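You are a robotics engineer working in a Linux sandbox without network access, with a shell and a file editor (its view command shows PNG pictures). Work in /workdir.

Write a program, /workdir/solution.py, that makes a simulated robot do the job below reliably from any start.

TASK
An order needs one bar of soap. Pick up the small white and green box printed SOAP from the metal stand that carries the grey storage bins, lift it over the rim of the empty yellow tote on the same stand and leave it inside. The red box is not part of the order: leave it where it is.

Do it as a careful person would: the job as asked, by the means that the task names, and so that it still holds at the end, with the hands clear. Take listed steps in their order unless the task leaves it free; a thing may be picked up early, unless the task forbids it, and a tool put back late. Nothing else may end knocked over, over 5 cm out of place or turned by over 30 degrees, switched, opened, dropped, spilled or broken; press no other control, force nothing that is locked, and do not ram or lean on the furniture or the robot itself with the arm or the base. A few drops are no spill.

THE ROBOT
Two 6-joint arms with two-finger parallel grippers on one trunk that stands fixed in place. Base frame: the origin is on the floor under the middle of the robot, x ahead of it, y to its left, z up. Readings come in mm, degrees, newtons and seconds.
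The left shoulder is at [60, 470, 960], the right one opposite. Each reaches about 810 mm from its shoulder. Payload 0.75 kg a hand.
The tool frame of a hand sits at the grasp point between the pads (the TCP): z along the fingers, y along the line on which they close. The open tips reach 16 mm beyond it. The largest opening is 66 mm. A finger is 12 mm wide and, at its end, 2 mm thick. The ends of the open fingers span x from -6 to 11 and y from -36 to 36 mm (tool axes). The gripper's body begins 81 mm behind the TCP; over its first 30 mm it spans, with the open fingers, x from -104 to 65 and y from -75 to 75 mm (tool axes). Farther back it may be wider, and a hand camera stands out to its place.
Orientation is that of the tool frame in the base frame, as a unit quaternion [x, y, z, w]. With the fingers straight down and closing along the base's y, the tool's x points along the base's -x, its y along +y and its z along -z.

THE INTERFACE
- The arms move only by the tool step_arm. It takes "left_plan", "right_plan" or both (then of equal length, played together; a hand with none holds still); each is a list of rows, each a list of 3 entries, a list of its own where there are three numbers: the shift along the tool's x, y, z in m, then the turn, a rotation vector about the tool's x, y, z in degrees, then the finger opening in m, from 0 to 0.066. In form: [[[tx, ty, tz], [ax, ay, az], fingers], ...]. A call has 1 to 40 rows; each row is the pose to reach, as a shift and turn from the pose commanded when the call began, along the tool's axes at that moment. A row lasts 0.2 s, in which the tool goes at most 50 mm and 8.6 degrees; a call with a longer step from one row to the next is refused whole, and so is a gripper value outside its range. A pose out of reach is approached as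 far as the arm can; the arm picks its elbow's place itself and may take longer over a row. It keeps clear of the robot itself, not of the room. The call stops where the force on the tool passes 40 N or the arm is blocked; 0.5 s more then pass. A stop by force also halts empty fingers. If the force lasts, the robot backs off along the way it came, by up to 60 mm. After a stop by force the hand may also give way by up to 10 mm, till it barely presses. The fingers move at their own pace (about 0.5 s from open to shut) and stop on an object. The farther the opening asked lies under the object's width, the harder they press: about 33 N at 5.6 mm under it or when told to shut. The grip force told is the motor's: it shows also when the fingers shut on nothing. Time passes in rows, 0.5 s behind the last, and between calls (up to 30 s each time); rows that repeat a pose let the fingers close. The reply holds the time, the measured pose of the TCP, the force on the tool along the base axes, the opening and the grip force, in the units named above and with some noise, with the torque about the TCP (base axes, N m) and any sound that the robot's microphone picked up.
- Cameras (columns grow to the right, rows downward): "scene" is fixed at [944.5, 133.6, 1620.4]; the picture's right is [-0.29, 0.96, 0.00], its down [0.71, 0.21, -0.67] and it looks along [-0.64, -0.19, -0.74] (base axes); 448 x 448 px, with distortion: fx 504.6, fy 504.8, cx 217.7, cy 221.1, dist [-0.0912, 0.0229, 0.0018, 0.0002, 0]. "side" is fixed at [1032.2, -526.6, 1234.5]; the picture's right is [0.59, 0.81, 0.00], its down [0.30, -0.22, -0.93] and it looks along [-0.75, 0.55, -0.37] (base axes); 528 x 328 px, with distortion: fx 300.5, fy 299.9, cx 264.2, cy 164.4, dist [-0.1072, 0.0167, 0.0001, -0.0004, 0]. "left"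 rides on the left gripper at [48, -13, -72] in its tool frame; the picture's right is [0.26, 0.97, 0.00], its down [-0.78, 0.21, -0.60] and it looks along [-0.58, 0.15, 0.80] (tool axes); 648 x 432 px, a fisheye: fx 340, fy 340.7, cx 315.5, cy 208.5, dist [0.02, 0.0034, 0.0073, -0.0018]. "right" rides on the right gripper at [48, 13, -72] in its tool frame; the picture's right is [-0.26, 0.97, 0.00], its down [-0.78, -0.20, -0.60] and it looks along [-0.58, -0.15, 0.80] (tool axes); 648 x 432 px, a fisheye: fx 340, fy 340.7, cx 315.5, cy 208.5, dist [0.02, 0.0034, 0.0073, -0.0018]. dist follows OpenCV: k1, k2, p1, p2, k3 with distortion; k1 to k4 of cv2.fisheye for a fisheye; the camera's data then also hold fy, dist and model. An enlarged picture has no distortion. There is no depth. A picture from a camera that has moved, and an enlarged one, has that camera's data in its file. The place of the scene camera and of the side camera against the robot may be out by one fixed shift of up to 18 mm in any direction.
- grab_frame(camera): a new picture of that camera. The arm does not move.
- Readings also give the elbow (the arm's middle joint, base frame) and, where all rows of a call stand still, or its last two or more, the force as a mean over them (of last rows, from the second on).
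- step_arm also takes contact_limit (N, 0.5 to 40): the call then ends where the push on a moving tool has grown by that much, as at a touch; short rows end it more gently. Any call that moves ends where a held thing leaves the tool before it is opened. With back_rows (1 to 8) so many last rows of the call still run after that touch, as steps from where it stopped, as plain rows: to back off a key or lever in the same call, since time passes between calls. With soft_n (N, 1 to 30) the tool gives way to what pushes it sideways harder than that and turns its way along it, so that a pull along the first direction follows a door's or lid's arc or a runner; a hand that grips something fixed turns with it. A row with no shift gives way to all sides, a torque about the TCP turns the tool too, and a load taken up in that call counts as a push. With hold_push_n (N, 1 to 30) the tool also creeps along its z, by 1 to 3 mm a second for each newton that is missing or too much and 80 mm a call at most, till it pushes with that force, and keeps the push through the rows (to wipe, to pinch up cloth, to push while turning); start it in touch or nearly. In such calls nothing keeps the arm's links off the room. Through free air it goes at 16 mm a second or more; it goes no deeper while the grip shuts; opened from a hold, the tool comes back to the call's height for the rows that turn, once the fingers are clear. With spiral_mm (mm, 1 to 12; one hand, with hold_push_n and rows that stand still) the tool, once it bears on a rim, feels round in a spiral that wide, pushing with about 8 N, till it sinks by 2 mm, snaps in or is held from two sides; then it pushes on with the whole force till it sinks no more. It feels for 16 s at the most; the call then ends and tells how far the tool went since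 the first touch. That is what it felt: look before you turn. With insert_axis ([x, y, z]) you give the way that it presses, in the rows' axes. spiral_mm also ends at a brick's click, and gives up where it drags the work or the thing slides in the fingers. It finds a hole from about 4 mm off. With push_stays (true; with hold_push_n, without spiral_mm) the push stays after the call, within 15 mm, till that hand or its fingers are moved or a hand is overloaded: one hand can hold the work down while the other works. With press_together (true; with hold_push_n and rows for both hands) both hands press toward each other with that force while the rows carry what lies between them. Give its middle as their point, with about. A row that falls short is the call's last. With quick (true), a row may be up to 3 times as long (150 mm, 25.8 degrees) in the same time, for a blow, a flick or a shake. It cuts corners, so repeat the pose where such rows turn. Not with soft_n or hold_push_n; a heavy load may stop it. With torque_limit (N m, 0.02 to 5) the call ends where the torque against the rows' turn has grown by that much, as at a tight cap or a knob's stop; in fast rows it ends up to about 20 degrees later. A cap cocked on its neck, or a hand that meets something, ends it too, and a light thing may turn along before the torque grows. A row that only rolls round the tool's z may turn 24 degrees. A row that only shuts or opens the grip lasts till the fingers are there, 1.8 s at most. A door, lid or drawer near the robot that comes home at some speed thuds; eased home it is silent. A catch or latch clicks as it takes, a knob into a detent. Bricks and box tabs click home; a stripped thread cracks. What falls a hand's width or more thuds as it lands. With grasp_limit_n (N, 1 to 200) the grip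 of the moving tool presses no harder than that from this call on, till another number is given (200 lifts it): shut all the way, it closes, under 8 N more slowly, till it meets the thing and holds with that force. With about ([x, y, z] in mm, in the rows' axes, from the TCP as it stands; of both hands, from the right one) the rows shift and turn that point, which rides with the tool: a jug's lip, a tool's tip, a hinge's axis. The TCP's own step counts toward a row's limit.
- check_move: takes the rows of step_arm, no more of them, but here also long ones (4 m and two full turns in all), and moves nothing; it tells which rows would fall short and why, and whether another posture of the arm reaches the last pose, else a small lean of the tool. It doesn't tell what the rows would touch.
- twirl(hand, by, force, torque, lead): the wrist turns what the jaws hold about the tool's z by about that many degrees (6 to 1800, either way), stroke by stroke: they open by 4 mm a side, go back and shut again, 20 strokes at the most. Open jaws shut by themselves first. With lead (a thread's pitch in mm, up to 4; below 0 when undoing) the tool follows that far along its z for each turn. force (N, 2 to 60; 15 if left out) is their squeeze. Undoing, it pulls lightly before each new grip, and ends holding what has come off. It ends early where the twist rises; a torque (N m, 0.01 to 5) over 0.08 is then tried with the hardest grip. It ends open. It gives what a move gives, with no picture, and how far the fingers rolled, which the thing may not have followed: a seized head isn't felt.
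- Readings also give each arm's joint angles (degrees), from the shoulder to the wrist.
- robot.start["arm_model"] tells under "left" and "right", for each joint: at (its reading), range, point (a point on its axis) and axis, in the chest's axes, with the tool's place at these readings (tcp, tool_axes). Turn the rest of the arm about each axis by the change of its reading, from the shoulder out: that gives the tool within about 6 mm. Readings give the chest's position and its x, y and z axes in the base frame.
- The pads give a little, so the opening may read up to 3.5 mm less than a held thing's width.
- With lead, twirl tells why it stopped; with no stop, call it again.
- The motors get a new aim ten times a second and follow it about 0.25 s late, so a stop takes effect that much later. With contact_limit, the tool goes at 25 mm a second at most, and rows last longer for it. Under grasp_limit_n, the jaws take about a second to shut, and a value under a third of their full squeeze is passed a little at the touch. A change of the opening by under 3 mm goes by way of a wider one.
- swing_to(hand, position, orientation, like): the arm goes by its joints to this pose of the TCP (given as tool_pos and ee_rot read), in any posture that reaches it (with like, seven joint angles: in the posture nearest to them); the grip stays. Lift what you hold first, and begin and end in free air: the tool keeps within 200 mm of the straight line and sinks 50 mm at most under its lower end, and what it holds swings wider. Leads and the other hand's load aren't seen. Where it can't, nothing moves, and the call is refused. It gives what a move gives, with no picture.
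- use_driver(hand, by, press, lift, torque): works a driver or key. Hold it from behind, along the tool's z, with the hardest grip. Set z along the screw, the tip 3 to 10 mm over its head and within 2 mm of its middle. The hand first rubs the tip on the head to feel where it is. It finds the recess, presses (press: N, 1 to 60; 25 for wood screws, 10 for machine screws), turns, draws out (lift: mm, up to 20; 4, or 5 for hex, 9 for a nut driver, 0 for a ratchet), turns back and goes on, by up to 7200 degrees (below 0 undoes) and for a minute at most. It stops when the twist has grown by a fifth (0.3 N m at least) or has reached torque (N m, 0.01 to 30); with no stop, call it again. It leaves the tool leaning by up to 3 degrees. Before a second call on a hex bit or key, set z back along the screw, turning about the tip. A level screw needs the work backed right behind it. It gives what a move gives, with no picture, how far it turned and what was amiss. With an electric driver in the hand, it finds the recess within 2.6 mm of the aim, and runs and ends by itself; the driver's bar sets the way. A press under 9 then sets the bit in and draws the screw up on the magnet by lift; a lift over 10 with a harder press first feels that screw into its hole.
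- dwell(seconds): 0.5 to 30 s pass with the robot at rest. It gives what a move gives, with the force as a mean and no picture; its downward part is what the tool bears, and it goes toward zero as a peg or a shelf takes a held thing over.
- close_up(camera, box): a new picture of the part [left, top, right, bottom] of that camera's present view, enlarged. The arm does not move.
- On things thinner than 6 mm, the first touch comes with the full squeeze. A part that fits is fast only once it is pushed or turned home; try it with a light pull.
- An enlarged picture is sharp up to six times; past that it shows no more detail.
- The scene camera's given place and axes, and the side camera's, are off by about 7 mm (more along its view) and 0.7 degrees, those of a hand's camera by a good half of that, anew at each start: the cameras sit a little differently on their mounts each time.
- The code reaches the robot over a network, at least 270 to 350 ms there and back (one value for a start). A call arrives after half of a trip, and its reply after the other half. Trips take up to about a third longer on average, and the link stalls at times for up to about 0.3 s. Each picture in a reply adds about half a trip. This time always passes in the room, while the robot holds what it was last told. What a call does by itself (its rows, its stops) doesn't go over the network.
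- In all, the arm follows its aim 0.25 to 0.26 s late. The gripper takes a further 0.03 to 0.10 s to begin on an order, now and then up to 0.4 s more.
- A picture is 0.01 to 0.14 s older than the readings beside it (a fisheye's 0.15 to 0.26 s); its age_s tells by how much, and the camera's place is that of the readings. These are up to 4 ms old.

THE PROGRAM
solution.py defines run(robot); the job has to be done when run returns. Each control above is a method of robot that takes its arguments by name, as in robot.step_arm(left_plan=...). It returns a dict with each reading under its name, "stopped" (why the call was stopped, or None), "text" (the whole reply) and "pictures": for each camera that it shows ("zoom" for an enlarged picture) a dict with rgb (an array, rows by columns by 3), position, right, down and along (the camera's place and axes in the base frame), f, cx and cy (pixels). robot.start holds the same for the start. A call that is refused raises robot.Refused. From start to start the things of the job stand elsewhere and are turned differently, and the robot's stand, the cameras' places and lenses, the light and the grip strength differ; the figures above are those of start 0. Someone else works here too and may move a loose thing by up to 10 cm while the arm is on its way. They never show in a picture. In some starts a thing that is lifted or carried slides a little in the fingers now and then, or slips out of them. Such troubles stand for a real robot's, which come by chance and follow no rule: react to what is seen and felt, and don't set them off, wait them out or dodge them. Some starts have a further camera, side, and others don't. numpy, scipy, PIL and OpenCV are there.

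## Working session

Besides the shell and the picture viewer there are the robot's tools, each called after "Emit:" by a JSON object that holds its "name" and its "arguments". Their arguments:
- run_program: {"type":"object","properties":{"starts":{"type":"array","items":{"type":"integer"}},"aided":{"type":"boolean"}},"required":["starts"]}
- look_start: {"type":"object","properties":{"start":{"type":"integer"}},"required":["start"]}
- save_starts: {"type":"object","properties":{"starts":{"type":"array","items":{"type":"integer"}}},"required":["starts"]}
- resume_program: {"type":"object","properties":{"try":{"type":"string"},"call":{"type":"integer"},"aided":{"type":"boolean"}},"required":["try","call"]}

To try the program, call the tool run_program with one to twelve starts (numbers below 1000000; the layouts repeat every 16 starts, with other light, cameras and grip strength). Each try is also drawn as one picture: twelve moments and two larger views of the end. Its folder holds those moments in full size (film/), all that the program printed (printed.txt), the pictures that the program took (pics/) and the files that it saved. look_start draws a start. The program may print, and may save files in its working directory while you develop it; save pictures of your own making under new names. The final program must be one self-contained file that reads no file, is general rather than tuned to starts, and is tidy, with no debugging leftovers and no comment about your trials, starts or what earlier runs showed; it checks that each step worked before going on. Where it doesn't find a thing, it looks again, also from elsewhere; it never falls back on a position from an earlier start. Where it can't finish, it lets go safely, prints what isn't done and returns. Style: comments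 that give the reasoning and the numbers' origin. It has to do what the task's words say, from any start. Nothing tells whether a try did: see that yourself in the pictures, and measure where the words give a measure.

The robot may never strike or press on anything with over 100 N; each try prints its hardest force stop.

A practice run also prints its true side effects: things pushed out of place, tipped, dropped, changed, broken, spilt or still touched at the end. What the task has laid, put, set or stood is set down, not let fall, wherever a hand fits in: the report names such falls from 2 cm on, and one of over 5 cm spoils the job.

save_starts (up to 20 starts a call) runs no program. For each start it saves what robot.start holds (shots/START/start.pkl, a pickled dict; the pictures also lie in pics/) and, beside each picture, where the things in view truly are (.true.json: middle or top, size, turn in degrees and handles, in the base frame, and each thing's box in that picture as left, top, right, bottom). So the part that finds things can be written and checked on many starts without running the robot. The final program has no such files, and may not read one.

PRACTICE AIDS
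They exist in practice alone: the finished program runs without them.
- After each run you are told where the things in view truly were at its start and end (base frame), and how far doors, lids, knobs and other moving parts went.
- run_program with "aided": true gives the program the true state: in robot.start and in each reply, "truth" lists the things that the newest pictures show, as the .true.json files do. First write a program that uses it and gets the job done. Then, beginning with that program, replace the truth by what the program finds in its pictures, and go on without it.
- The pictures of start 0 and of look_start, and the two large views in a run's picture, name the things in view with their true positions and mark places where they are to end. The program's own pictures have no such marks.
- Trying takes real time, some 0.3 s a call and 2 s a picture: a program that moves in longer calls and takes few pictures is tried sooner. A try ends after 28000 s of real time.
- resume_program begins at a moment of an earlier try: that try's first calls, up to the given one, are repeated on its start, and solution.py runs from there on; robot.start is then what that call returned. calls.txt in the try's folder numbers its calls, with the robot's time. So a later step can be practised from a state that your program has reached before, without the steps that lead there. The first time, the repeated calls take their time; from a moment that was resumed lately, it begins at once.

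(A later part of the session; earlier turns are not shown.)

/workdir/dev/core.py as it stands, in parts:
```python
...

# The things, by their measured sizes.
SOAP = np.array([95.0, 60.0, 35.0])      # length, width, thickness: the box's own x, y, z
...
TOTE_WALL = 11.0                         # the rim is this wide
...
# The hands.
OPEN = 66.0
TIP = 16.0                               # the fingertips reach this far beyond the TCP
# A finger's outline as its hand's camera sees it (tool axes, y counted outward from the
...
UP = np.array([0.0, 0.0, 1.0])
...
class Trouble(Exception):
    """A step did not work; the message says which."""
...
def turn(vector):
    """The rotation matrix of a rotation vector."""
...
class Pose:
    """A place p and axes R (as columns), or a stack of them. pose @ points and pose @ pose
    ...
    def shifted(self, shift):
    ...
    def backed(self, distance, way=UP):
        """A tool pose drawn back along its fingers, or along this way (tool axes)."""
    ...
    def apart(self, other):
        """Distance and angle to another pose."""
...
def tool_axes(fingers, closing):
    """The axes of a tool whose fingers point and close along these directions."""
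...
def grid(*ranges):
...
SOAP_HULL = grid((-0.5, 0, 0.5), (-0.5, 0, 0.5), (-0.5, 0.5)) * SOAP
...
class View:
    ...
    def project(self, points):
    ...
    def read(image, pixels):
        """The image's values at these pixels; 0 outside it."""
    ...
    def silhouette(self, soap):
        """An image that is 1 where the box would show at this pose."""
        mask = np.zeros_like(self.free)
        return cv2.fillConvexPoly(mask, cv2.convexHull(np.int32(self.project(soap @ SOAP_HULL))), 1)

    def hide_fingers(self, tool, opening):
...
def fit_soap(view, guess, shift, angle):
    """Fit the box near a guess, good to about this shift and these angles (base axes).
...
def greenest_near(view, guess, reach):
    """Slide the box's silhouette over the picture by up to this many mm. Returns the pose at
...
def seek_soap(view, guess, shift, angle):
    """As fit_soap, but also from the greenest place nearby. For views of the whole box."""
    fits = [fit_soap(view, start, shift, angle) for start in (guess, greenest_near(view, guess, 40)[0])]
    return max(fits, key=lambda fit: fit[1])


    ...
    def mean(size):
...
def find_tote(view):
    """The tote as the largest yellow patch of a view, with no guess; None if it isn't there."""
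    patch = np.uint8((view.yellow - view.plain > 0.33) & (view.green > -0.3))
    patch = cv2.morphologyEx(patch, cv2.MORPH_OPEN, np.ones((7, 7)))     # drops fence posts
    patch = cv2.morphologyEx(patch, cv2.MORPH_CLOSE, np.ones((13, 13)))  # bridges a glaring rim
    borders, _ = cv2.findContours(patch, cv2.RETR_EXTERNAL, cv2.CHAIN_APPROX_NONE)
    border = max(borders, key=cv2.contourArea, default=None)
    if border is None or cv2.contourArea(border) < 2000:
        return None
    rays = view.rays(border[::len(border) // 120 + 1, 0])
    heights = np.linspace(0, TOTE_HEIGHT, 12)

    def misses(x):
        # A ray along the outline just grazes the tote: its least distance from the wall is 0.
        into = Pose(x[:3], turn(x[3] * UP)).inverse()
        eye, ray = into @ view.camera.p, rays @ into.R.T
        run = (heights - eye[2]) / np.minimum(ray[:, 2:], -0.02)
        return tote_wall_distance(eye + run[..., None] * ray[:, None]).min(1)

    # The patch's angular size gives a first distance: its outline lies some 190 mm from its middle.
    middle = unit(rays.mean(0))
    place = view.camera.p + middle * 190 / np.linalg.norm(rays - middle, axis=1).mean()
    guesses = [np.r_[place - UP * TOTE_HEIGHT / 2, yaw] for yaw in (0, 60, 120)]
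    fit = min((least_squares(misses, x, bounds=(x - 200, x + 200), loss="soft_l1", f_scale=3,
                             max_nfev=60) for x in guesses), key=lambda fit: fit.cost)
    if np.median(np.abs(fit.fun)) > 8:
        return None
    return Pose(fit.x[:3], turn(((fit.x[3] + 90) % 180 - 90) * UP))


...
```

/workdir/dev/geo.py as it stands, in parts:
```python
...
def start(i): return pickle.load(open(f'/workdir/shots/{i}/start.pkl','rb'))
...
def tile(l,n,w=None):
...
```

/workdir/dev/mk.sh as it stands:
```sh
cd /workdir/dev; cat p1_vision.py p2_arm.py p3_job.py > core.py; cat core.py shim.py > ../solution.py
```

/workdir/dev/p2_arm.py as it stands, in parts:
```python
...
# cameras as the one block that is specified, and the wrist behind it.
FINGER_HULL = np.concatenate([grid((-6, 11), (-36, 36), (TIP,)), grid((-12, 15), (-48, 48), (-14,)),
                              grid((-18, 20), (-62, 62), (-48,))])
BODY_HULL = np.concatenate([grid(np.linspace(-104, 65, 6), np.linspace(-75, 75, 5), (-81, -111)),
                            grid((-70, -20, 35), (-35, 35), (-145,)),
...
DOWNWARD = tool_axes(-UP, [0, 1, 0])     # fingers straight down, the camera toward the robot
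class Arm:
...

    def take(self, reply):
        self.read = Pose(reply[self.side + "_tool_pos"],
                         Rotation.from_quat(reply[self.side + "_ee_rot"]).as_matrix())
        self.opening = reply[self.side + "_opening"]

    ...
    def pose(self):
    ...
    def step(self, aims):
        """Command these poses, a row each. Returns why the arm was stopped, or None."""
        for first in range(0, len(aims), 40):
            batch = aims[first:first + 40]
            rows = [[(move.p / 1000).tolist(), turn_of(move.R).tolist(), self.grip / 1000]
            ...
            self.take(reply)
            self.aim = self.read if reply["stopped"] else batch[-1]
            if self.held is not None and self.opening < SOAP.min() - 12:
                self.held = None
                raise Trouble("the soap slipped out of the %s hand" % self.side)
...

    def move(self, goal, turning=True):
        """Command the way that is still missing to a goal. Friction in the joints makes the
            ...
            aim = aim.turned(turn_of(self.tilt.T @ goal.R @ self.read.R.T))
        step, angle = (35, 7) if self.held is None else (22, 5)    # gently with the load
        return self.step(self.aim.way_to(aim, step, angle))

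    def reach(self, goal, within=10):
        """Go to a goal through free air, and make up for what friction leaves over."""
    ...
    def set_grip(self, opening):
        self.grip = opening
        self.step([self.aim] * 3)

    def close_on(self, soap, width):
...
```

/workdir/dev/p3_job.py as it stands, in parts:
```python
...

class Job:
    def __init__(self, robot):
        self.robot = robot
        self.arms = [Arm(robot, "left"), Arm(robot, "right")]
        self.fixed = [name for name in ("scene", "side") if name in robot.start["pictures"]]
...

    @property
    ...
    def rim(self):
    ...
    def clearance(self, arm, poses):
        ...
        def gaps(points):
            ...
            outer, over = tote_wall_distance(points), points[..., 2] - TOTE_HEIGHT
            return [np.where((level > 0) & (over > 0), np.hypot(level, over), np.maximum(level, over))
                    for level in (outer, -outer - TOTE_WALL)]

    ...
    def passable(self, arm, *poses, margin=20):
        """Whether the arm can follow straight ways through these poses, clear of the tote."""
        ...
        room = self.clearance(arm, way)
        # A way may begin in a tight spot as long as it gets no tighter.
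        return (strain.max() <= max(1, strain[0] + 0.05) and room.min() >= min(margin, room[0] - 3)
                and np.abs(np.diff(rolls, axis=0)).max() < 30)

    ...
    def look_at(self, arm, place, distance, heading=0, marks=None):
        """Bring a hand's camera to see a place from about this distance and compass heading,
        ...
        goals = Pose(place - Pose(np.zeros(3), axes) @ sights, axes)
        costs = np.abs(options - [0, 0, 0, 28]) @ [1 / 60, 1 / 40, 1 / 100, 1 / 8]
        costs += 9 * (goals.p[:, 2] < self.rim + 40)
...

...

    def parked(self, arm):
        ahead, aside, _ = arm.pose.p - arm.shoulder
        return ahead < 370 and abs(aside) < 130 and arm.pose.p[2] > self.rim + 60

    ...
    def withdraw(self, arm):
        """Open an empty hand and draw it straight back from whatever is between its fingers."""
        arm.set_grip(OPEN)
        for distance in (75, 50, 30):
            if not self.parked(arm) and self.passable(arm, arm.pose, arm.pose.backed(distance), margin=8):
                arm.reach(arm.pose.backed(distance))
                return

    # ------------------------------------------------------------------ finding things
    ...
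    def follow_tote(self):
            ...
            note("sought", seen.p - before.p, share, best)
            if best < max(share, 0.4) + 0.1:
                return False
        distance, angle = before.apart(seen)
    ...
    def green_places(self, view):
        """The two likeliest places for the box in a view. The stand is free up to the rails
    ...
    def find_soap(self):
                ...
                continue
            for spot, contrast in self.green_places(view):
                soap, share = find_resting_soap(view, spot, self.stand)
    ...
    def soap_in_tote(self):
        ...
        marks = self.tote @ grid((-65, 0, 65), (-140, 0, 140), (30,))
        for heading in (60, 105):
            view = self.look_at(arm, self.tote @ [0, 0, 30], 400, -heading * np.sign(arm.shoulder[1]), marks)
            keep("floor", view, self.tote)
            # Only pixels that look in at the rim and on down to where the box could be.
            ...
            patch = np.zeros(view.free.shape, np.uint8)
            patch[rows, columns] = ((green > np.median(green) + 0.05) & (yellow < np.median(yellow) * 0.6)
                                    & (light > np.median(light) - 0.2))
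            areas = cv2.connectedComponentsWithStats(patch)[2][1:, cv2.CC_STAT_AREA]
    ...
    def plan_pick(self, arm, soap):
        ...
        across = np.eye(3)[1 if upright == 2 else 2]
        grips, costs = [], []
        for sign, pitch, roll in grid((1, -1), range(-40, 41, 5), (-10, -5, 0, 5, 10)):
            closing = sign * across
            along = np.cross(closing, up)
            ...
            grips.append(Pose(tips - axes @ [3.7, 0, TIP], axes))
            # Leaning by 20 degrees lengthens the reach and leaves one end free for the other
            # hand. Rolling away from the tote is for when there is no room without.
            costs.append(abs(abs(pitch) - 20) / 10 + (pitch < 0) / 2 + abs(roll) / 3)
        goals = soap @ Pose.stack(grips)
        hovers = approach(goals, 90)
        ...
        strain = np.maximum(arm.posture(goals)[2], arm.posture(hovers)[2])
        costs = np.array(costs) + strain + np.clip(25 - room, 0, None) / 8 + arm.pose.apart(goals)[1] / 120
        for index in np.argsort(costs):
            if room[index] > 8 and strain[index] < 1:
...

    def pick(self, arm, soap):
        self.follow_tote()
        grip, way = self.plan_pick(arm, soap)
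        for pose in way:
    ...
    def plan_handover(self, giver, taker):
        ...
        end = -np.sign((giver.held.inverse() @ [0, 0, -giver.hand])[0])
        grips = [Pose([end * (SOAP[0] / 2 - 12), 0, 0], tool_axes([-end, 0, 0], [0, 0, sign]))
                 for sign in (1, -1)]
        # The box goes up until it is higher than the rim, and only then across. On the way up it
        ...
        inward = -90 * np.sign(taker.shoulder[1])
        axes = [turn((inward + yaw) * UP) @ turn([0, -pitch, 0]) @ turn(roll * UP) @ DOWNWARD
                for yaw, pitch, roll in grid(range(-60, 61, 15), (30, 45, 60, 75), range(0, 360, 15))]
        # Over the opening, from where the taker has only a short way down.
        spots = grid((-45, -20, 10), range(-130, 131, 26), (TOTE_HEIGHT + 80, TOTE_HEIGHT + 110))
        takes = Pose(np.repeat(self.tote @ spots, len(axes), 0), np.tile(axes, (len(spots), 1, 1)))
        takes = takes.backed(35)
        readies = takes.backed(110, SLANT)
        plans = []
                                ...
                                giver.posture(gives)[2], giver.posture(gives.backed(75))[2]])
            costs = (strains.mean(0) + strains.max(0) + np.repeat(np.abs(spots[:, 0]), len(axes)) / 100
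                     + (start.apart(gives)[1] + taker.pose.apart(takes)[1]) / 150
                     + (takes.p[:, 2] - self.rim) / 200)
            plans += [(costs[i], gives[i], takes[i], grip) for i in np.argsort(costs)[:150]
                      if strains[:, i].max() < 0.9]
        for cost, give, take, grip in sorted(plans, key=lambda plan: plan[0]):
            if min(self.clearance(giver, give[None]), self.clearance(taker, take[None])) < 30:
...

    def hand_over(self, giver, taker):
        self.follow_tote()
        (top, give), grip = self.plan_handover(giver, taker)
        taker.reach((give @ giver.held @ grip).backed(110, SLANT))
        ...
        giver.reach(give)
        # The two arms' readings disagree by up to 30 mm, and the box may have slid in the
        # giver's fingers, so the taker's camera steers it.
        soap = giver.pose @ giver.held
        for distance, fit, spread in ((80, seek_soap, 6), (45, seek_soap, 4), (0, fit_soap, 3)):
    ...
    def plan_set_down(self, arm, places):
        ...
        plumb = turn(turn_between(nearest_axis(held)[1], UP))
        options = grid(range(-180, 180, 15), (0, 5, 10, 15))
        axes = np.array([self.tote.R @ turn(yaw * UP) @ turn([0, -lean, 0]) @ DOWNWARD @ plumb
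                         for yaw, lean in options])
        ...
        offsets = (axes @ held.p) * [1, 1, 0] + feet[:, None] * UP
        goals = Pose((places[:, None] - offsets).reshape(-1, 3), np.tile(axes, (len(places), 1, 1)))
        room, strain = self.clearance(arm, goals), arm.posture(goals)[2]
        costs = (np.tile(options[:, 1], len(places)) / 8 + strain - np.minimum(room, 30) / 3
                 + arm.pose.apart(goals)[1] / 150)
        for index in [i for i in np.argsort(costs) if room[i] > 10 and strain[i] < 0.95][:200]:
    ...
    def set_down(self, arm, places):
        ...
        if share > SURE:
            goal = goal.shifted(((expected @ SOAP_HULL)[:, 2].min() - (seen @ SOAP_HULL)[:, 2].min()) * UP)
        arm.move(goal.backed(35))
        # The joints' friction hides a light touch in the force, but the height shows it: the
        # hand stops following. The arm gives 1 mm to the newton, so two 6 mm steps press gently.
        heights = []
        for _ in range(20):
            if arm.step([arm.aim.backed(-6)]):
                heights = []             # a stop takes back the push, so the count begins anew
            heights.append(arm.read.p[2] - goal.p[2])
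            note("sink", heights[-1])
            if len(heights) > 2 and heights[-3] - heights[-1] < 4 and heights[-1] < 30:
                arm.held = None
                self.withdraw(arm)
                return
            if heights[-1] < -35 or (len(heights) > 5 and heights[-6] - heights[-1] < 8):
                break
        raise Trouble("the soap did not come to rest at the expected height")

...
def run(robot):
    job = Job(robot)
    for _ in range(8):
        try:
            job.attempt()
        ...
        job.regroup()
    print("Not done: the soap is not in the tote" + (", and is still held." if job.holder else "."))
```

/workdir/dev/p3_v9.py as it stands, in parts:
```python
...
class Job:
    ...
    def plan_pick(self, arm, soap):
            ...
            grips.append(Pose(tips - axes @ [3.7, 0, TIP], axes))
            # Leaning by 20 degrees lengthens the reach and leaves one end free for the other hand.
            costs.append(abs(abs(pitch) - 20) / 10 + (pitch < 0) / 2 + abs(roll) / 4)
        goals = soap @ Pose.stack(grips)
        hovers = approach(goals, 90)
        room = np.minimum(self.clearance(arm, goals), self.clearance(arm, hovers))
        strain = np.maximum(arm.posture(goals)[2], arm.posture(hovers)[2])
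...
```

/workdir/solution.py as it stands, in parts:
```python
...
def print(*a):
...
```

```bash
cd /workdir/dev; export OMP_NUM_THREADS=1; cat > mkfinal.py <<'P'
import re
s=''.join(open(f).read() for f in ('p1_vision.py','p2_arm.py','p3_job.py'))
s=''.join(l for l in s.splitlines(True) if not re.match(r'\s*(note|keep)\(',l))
def rep(a,b):
    global s
    assert s.count(a)==1,(s.count(a),a)
    s=s.replace(a,b)
s='''"""Put the box of soap into the yellow tote.

The box and the tote are found by fitting their outlines to the pictures. The hand beside the
box grips it across its width and lifts it over the rim. There the other hand takes it by one
end, stands it on the tote's floor, and looks whether it is inside.

The arms' readings are off by more than the fingers clear the box, so each grip is steered by
that hand's own camera. Each step checks its result and raises Trouble if it did not work; the
job then goes on from what the hands hold and the cameras show.
"""
'''+s
rep('''# The things, by their measured sizes.''','''# The things' sizes, as measured on them.''')
rep('''OPEN = 66.0
''','''OPEN = 66.0                              # the largest opening
''')
rep('''        return cv2.fillConvexPoly(mask, cv2.convexHull(np.int32(self.project(soap @ SOAP_HULL))), 1)
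''','''        corners = np.int32(self.project(soap @ SOAP_HULL))
        return cv2.fillConvexPoly(mask, cv2.convexHull(corners), 1)
''')
rep('''    fits = [fit_soap(view, start, shift, angle) for start in (guess, greenest_near(view, guess, 40)[0])]
    return max(fits, key=lambda fit: fit[1])
''','''    guesses = guess, greenest_near(view, guess, 40)[0]
    return max((fit_soap(view, pose, shift, angle) for pose in guesses), key=lambda fit: fit[1])
''')
rep('''    # The patch's angular size gives a first distance: its outline lies some 190 mm from its middle.''',
    '''    # The patch's angular size gives a first distance: its outline is some 190 mm from its middle.''')
rep('''FINGER_HULL = np.concatenate([grid((-6, 11), (-36, 36), (TIP,)), grid((-12, 15), (-48, 48), (-14,)),
                              grid((-18, 20), (-62, 62), (-48,))])''','''FINGER_HULL = np.concatenate([grid((-6, 11), (-36, 36), (TIP,)),
                              grid((-12, 15), (-48, 48), (-14,)),
                              grid((-18, 20), (-62, 62), (-48,))])''')
rep('''        step, angle = (35, 7) if self.held is None else (22, 5)    # gently with the load
''','''        # A row may go 50 mm and 8.6 degrees; with the box in hand it goes gently.
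        step, angle = (35, 7) if self.held is None else (22, 5)
''')
rep('''    def take(self, reply):
''','''    def take(self, reply):
        """Keep this arm's readings from a reply."""
''')
rep('''        self.grip = opening
        self.step([self.aim] * 3)
''','''        self.grip = opening
        self.step([self.aim] * 3)        # the fingers need about 0.5 s
''')
rep('''            if self.held is not None and self.opening < SOAP.min() - 12:
''','''            # Fingers that have lost the box close far past its least width.
            if self.held is not None and self.opening < SOAP.min() - 12:
''')
rep('''class Job:
    def __init__''','''class Job:
    """The steps of the job, with what has been learned of the scene so far."""

    def __init__''')
rep('''            return [np.where((level > 0) & (over > 0), np.hypot(level, over), np.maximum(level, over))
                    for level in (outer, -outer - TOTE_WALL)]''','''            return [np.where(np.minimum(gap, over) > 0, np.hypot(gap, over), np.maximum(gap, over))
                    for gap in (outer, -outer - TOTE_WALL)]''')
rep('''        # A way may begin in a tight spot as long as it gets no tighter.
''','''        # A way may begin in a tight spot as long as it gets no tighter. A jump in the wrist's
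        # rolls means that it would have to flip over.
''')
rep('''        costs = np.abs(options - [0, 0, 0, 28]) @''','''        # Each departure from the view that is asked for costs about 1, a low hand far more.
        costs = np.abs(options - [0, 0, 0, 28]) @''')
rep('''    def parked(self, arm):
''','''    def parked(self, arm):
        """Whether a hand is about where park takes it."""
''')
rep('''        for distance in (75, 50, 30):
            if not self.parked(arm) and self.passable(arm, arm.pose, arm.pose.backed(distance), margin=8):
                arm.reach(arm.pose.backed(distance))
                return
''','''        # The fingers reach 28 mm onto the box, so less than 30 would not free them.
        for back in [arm.pose.backed(distance) for distance in (75, 50, 30)]:
            if not self.parked(arm) and self.passable(arm, arm.pose, back, margin=8):
                arm.reach(back)
                return
''')
rep('''            if best < max(share, 0.4) + 0.1:
''','''            if best < max(share, 0.4) + 0.1:     # another place has to fit clearly better
''')
rep('''for spot, contrast in self.green_places(view):''','''for spot, _ in self.green_places(view):''')
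rep('''        for heading in (60, 105):
            view = self.look_at(arm, self.tote @ [0, 0, 30], 400, -heading * np.sign(arm.shoulder[1]), marks)
''','''        for heading in np.array([-60, -105]) * np.sign(arm.shoulder[1]):
            view = self.look_at(arm, marks.mean(0), 400, heading, marks)
''')
rep('''            patch[rows, columns] = ((green > np.median(green) + 0.05) & (yellow < np.median(yellow) * 0.6)
                                    & (light''','''            # The medians are those of the plastic, which fills most of the view.
            patch[rows, columns] = ((green > np.median(green) + 0.05)
                                    & (yellow < np.median(yellow) * 0.6)
                                    & (light''')
rep('''        costs = np.array(costs) + strain + np.clip(25 - room, 0, None) / 8 + arm.pose.apart(goals)[1] / 120
''','''        # 25 mm of room covers the errors in where the box and the tote are seen.
        costs += strain + np.clip(25 - room, 0, None) / 8 + arm.pose.apart(goals)[1] / 120
''')
rep('''        grips, costs = [], []
        for sign, pitch, roll in grid((1, -1), range(-40, 41, 5), (-10, -5, 0, 5, 10)):
''','''        options = grid((1, -1), range(-40, 41, 5), (-10, -5, 0, 5, 10))
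        grips = []
        for sign, pitch, roll in options:
''')
rep('''            # Leaning by 20 degrees lengthens the reach and leaves one end free for the other
            # hand. Rolling away from the tote is for when there is no room without.
            costs.append(abs(abs(pitch) - 20) / 10 + (pitch < 0) / 2 + abs(roll) / 3)
''','''        # Leaning by 20 degrees lengthens the reach and leaves one end free for the other hand.
        # Rolling away from the tote is for when there is no room without.
        _, pitch, roll = options.T
        costs = abs(abs(pitch) - 20) / 10 + (pitch < 0) / 2 + abs(roll) / 3
''')
rep('''    def pick(self, arm, soap):
''','''    def pick(self, arm, soap):
        """Grip the box where it rests."""
''')
rep('''        axes = [turn((inward + yaw) * UP) @ turn([0, -pitch, 0]) @ turn(roll * UP) @ DOWNWARD
                for yaw, pitch, roll in grid(range(-60, 61, 15), (30, 45, 60, 75), range(0, 360, 15))]
        # Over the opening, from where the taker has only a short way down.
''','''        options = grid(range(-60, 61, 15), (30, 45, 60, 75), range(0, 360, 15))
        axes = [turn((inward + yaw) * UP) @ turn([0, -pitch, 0]) @ turn(roll * UP) @ DOWNWARD
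                for yaw, pitch, roll in options]
        # The box's middle goes over the opening, from where the taker has a short way down.
''')
rep('''        takes = takes.backed(35)
''','''        takes = takes.backed(from_middle)
''')
rep('''        grips = [Pose([end * (SOAP[0] / 2 - 12), 0, 0], tool_axes([-end, 0, 0], [0, 0, sign]))
''','''        from_middle = SOAP[0] / 2 - 12   # this keeps its tips short of the giver's fingers
        grips = [Pose([end * from_middle, 0, 0], tool_axes([-end, 0, 0], [0, 0, sign]))
''')
rep('''            costs = (strains.mean(0) + strains.max(0) + np.repeat(np.abs(spots[:, 0]), len(axes)) / 100
                     + (start.apart(gives)[1] + taker.pose.apart(takes)[1]) / 150
                     + (takes.p[:, 2] - self.rim) / 200)
''','''            # Easy postures count most; then little turning, and a spot that is central and low.
            costs = (strains.mean(0) + strains.max(0)
                     + (start.apart(gives)[1] + taker.pose.apart(takes)[1]) / 150
                     + np.repeat(np.abs(spots[:, 0]), len(axes)) / 100
                     + (takes.p[:, 2] - self.rim) / 200)
''')
rep('''        for cost, give, take, grip in sorted''','''        for _, give, take, grip in sorted''')
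rep('''    def hand_over(self, giver, taker):
''','''    def hand_over(self, giver, taker):
        """Lift the box over the rim and pass it to the other hand."""
''')
rep('''        # The two arms' readings disagree by up to 30 mm, and the box may have slid in the
        # giver's fingers, so the taker's camera steers it.
''','''        # The errors of both arms add up, and the box may have slid in the giver's fingers, so
        # the taker's camera steers it.
''')
rep('''        goals = Pose((places[:, None] - offsets).reshape(-1, 3), np.tile(axes, (len(places), 1, 1)))
''','''        goals = Pose(np.concatenate(places[:, None] - offsets), np.tile(axes, (len(places), 1, 1)))
''')
rep('''        options = grid(range(-180, 180, 15), (0, 5, 10, 15))
''','''        # A lean lengthens the reach; the box would tip over its width only beyond 32 degrees.
        options = grid(range(-180, 180, 15), (0, 5, 10, 15))
''')
rep('''        costs = (np.tile(options[:, 1], len(places)) / 8 + strain - np.minimum(room, 30) / 3
''','''        # Room counts most, as even the best place leaves the gripper under 30 mm a side.
        costs = (np.tile(options[:, 1], len(places)) / 8 + strain - np.minimum(room, 30) / 3
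''')
rep('''            goal = goal.shifted(((expected @ SOAP_HULL)[:, 2].min() - (seen @ SOAP_HULL)[:, 2].min()) * UP)
''','''            sunk = (expected @ SOAP_HULL)[:, 2].min() - (seen @ SOAP_HULL)[:, 2].min()
            goal = goal.shifted(sunk * UP)
''')
rep('''        arm.move(goal.backed(35))
        # The joints' friction hides a light touch in the force, but the height shows it: the
        # hand stops following. The arm gives 1 mm to the newton, so two 6 mm steps press gently.
        heights = []
        for _ in range(20):
            if arm.step([arm.aim.backed(-6)]):
                heights = []             # a stop takes back the push, so the count begins anew
            heights.append(arm.read.p[2] - goal.p[2])
            if len(heights) > 2 and heights[-3] - heights[-1] < 4 and heights[-1] < 30:
                arm.held = None
                self.withdraw(arm)
                return
            if heights[-1] < -35 or (len(heights) > 5 and heights[-6] - heights[-1] < 8):
                break
        raise Trouble("the soap did not come to rest at the expected height")
''','''        self.lower(arm, goal)
        arm.held = None
        self.withdraw(arm)

    @staticmethod
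    def lower(arm, goal):
        """Lower the box until it bears, which has to be within 30 mm of the goal's height: that
        allows for the errors of the reading, of the floor's height and of the grip."""
        arm.move(goal.backed(35))
        # The joints' friction hides a light touch in the force, but the height shows it: the
        # hand stops following. The arm gives 1 mm to the newton, so two 6 mm steps press gently.
        heights = []
        for _ in range(20):
            if arm.step([arm.aim.backed(-6)]):
                heights = []             # a stop takes back the push, so the count begins anew
            heights.append(arm.read.p[2] - goal.p[2])
            if len(heights) > 2 and heights[-3] - heights[-1] < 4 and heights[-1] < 30:
                return
            # Too low for the floor, or stuck on something higher.
            if heights[-1] < -30 or (len(heights) > 5 and heights[-6] - heights[-1] < 8):
                break
        raise Trouble("the soap did not come to rest at the expected height")
''')
rep('''    job = Job(robot)
    for _ in range(8):
''','''    """Do the job; where it cannot be done, put the box back on the stand and say so."""
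    job = Job(robot)
    # Mishaps come by chance and one may follow another, hence several attempts.
    for _ in range(8):
''')
rep('''    print("Not done: the soap is not in the tote" + (", and is still held." if job.holder else "."))''',
    '''    print("Not done: the soap is not seen in the tote.")
    if job.holder is not None:
        print("It is still held, as there is no safe place to let go of it.")''')
open('final.py','w').write(s)
P
python3 mkfinal.py; awk 'length>100 {print FILENAME": "FNR": "length}' final.py; wc -l final.py; python3 -m pyflakes final.py 2>&1 | head; grep -n "note(\|keep(\|pickle\|open(" final.py; cp final.py core.py; python3 fake.py 1 12 nom; cp final.py ../solution.py; sed -n '/^# -* the job/,/def withdraw/p' final.py
```

```text
1137 final.py
python3.13: No module named pyflakes
Counter({'ok': 12})
# ---------------------------------------------------------------------------- the job

GRIP_DEPTH = 26.0                        # the tips go this far down the box's 35 mm sides
# A hand nears the box along this way (tool axes). It slants by 20 degrees from the fingers
# toward the camera's line of sight, which keeps the whole box in view.
SLANT = np.array([-0.34, 0, 0.94])
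FLOOR_PLACES = grid(range(-30, 31, 5), range(-120, 121, 15), (TOTE_FLOOR,))   # tote's frame


def approach(grip, height):
    """The tool's pose at this height on its way down to a grip."""
    return grip.backed(height / -(grip.R @ SLANT)[..., 2:], SLANT)


class Job:
    """The steps of the job, with what has been learned of the scene so far."""

    def __init__(self, robot):
        self.robot = robot
        self.arms = [Arm(robot, "left"), Arm(robot, "right")]
        self.fixed = [name for name in ("scene", "side") if name in robot.start["pictures"]]
        self.tote = None                 # its origin lies on the stand, under its middle
        self.watch = None                # a fixed camera, and the tote as that camera has it
        self.taken_from = None           # where the box lay, once it has been picked up
        self.crossed = False             # whether it has been carried over the rim since

    @property
    def stand(self):
        return self.tote.p[2]

    @property
    def rim(self):
        return self.stand + TOTE_HEIGHT

    @property
    def bins(self):
        """The x beyond which the storage bins may stand: their front is 335 mm behind the
        tote's middle."""
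        return self.tote.p[0] + 310

    @property
    def holder(self):
        return next((arm for arm in self.arms if arm.held is not None), None)

    def fixed_view(self, name):
        return View(self.robot.grab_frame(camera=name)["pictures"][name])

    def nearest_arm(self, place):
        return min(self.arms, key=lambda arm: np.linalg.norm(place - arm.shoulder))

    def other(self, arm):
        return self.arms[arm is self.arms[0]]

    # ------------------------------------------------------------------ room to move

    def clearance(self, arm, poses):
        """The least gap that the hand, its load and the forearm keep to the tote and the bins,
        and the gripper's body to the things on the stand. For a stack of poses."""
        into = self.tote.inverse()
        poses_in = into @ poses

        def gaps(points):
            """How far points are from the wall's outer face and from its inner face."""
            outer, over = tote_wall_distance(points), points[..., 2] - TOTE_HEIGHT
            return [np.where(np.minimum(gap, over) > 0, np.hypot(gap, over), np.maximum(gap, over))
                    for gap in (outer, -outer - TOTE_WALL)]

        load = np.zeros((0, 3)) if arm.held is None else arm.held @ SOAP_HULL
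        outside, inside = gaps(poses_in[:, None] @ np.concatenate([HAND_HULL, load]))
        # All of the hand has to be on the same side of the wall.
        hand = np.maximum(outside.min(1), inside.min(1))
        forearm = np.linspace(poses.backed(arm.hand).p, arm.posture(poses)[0], 24, axis=1)
        forearm = np.maximum(*gaps(into @ forearm)).min(1) - FOREARM_RADIUS
        body = (poses_in[:, None] @ BODY_HULL)[..., 2].min(1) - SOAP[2]
        ahead = self.bins - (poses[:, None] @ HAND_HULL)[..., 0].max(1)
        return np.min([hand, forearm, body, ahead], 0)

    def passable(self, arm, *poses, margin=20):
        """Whether the arm can follow straight ways through these poses, clear of the tote."""
        way = Pose.stack([poses[0]] + [pose for a, b in zip(poses, poses[1:])
                                       for pose in a.way_to(b, 20, 6)])
        _, rolls, strain = arm.posture(way)
        room = self.clearance(arm, way)
        # A way may begin in a tight spot as long as it gets no tighter. A jump in the wrist's
        # rolls means that it would have to flip over.
        return (strain.max() <= max(1, strain[0] + 0.05) and room.min() >= min(margin, room[0] - 3)
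                and np.abs(np.diff(rolls, axis=0)).max() < 30)

    def route(self, arm, goal, margin=20):
        """Waypoints to a goal: straight, or else up, across above the rim and down."""
        start = arm.pose
        high = max(self.rim + 80, start.p[2], goal.p[2])
        over_start, over_goal = (pose.shifted((high - pose.p[2]) * UP) for pose in (start, goal))
        # Drawn in toward the shoulder, a stretched arm can rise further.
        drawn_in = over_start.shifted(unit((arm.shoulder - start.p) * [1, 1, 0]) * 60)
        for way in ([goal], [over_start, goal], [drawn_in, goal], [over_goal, goal],
                    [over_start, over_goal, goal], [drawn_in, over_goal, goal]):
            if self.passable(arm, start, *way, margin=margin):
                return way
        return None

    def travel(self, arm, goals, costs):
        """Go to the cheapest of these goals, well clear of the tote, that there is a route to."""
        strain = arm.posture(goals)[2]
        fit = (strain < 1) & (self.clearance(arm, goals) > 35)
        for index in sorted(np.flatnonzero(fit), key=lambda i: costs[i] + strain[i])[:60]:
            way = self.route(arm, goals[index], 30)
            if way:
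                for pose in way:
                    arm.reach(pose)
                return
        raise Trouble("the %s arm has no clear way" % arm.side)

    def look_at(self, arm, place, distance, heading=0, marks=None):
        """Bring a hand's camera to see a place from about this distance and compass heading,
        with the fingers well above the rim, and take a picture. As many of the marks as can
        be are to show through the tote's opening."""
        options = grid(range(-90, 91, 15), (-15, 0, 15, 30), (0, 50, 100, 170), (28, 15))
        axes = np.array([turn((heading + yaw) * UP) @ turn([0, -pitch, 0]) @ DOWNWARD
                         for yaw, pitch, _, _ in options])
        # The camera sees just past the fingertips at 28 degrees off the fingers, and nearer
        # to the picture's top at 15.
        off = np.radians(options[:, 3])
        sights = CAMERA + (distance + options[:, 2:3]) * np.c_[-np.sin(off), 0 * off, np.cos(off)]
        goals = Pose(place - Pose(np.zeros(3), axes) @ sights, axes)
        # Each departure from the view that is asked for costs about 1, a low hand far more.
        costs = np.abs(options - [0, 0, 0, 28]) @ [1 / 60, 1 / 40, 1 / 100, 1 / 8]
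        costs += 9 * (goals.p[:, 2] < self.rim + 40)
        if marks is not None:
            eyes = (goals @ CAMERA)[:, None]
            costs += 12 * (1 - self.within_walls(eyes, marks - eyes, TOTE_HEIGHT, 10).mean(1))
        self.travel(arm, goals, costs)
        return arm.look()

    def within_walls(self, eye, rays, height, margin):
        """Which rays from an eye run this far inside the tote's walls at this height."""
        run = (self.stand + height - eye[..., 2:]) / np.minimum(rays[..., 2:], -0.01)
        return tote_wall_distance(self.tote.inverse() @ (eye + run * rays)) < -TOTE_WALL - margin

    def parked(self, arm):
        """Whether a hand is about where park takes it."""
        ahead, aside, _ = arm.pose.p - arm.shoulder
        return ahead < 370 and abs(aside) < 130 and arm.pose.p[2] > self.rim + 60

    def park(self, arm):
        """Take a hand out of the other's way: high up, in front of its own shoulder."""
        if self.parked(arm):
            return
        options = grid((260, 340), (-100, 0), (100, 160), range(-180, 180, 30), (0, 25, 50))
        goals = Pose.stack([
            Pose([arm.shoulder[0] + ahead, arm.shoulder[1] + aside * np.sign(arm.shoulder[1]),
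                  self.rim + up], turn([0, -pitch, 0]) @ turn(roll * UP) @ DOWNWARD)
            for ahead, aside, up, roll, pitch in options])
        self.travel(arm, goals, np.abs(options[:, 3]) / 90 + options[:, 4] / 60)

    def withdraw(self, arm):
```

```bash
cd /workdir; cmp solution.py dev/final.py && echo same; wc -l solution.py; ls runs | tail -5
```

```text
same
1137 solution.py
012_start17
012_start18
012_start19
012_start20
012_start22
```

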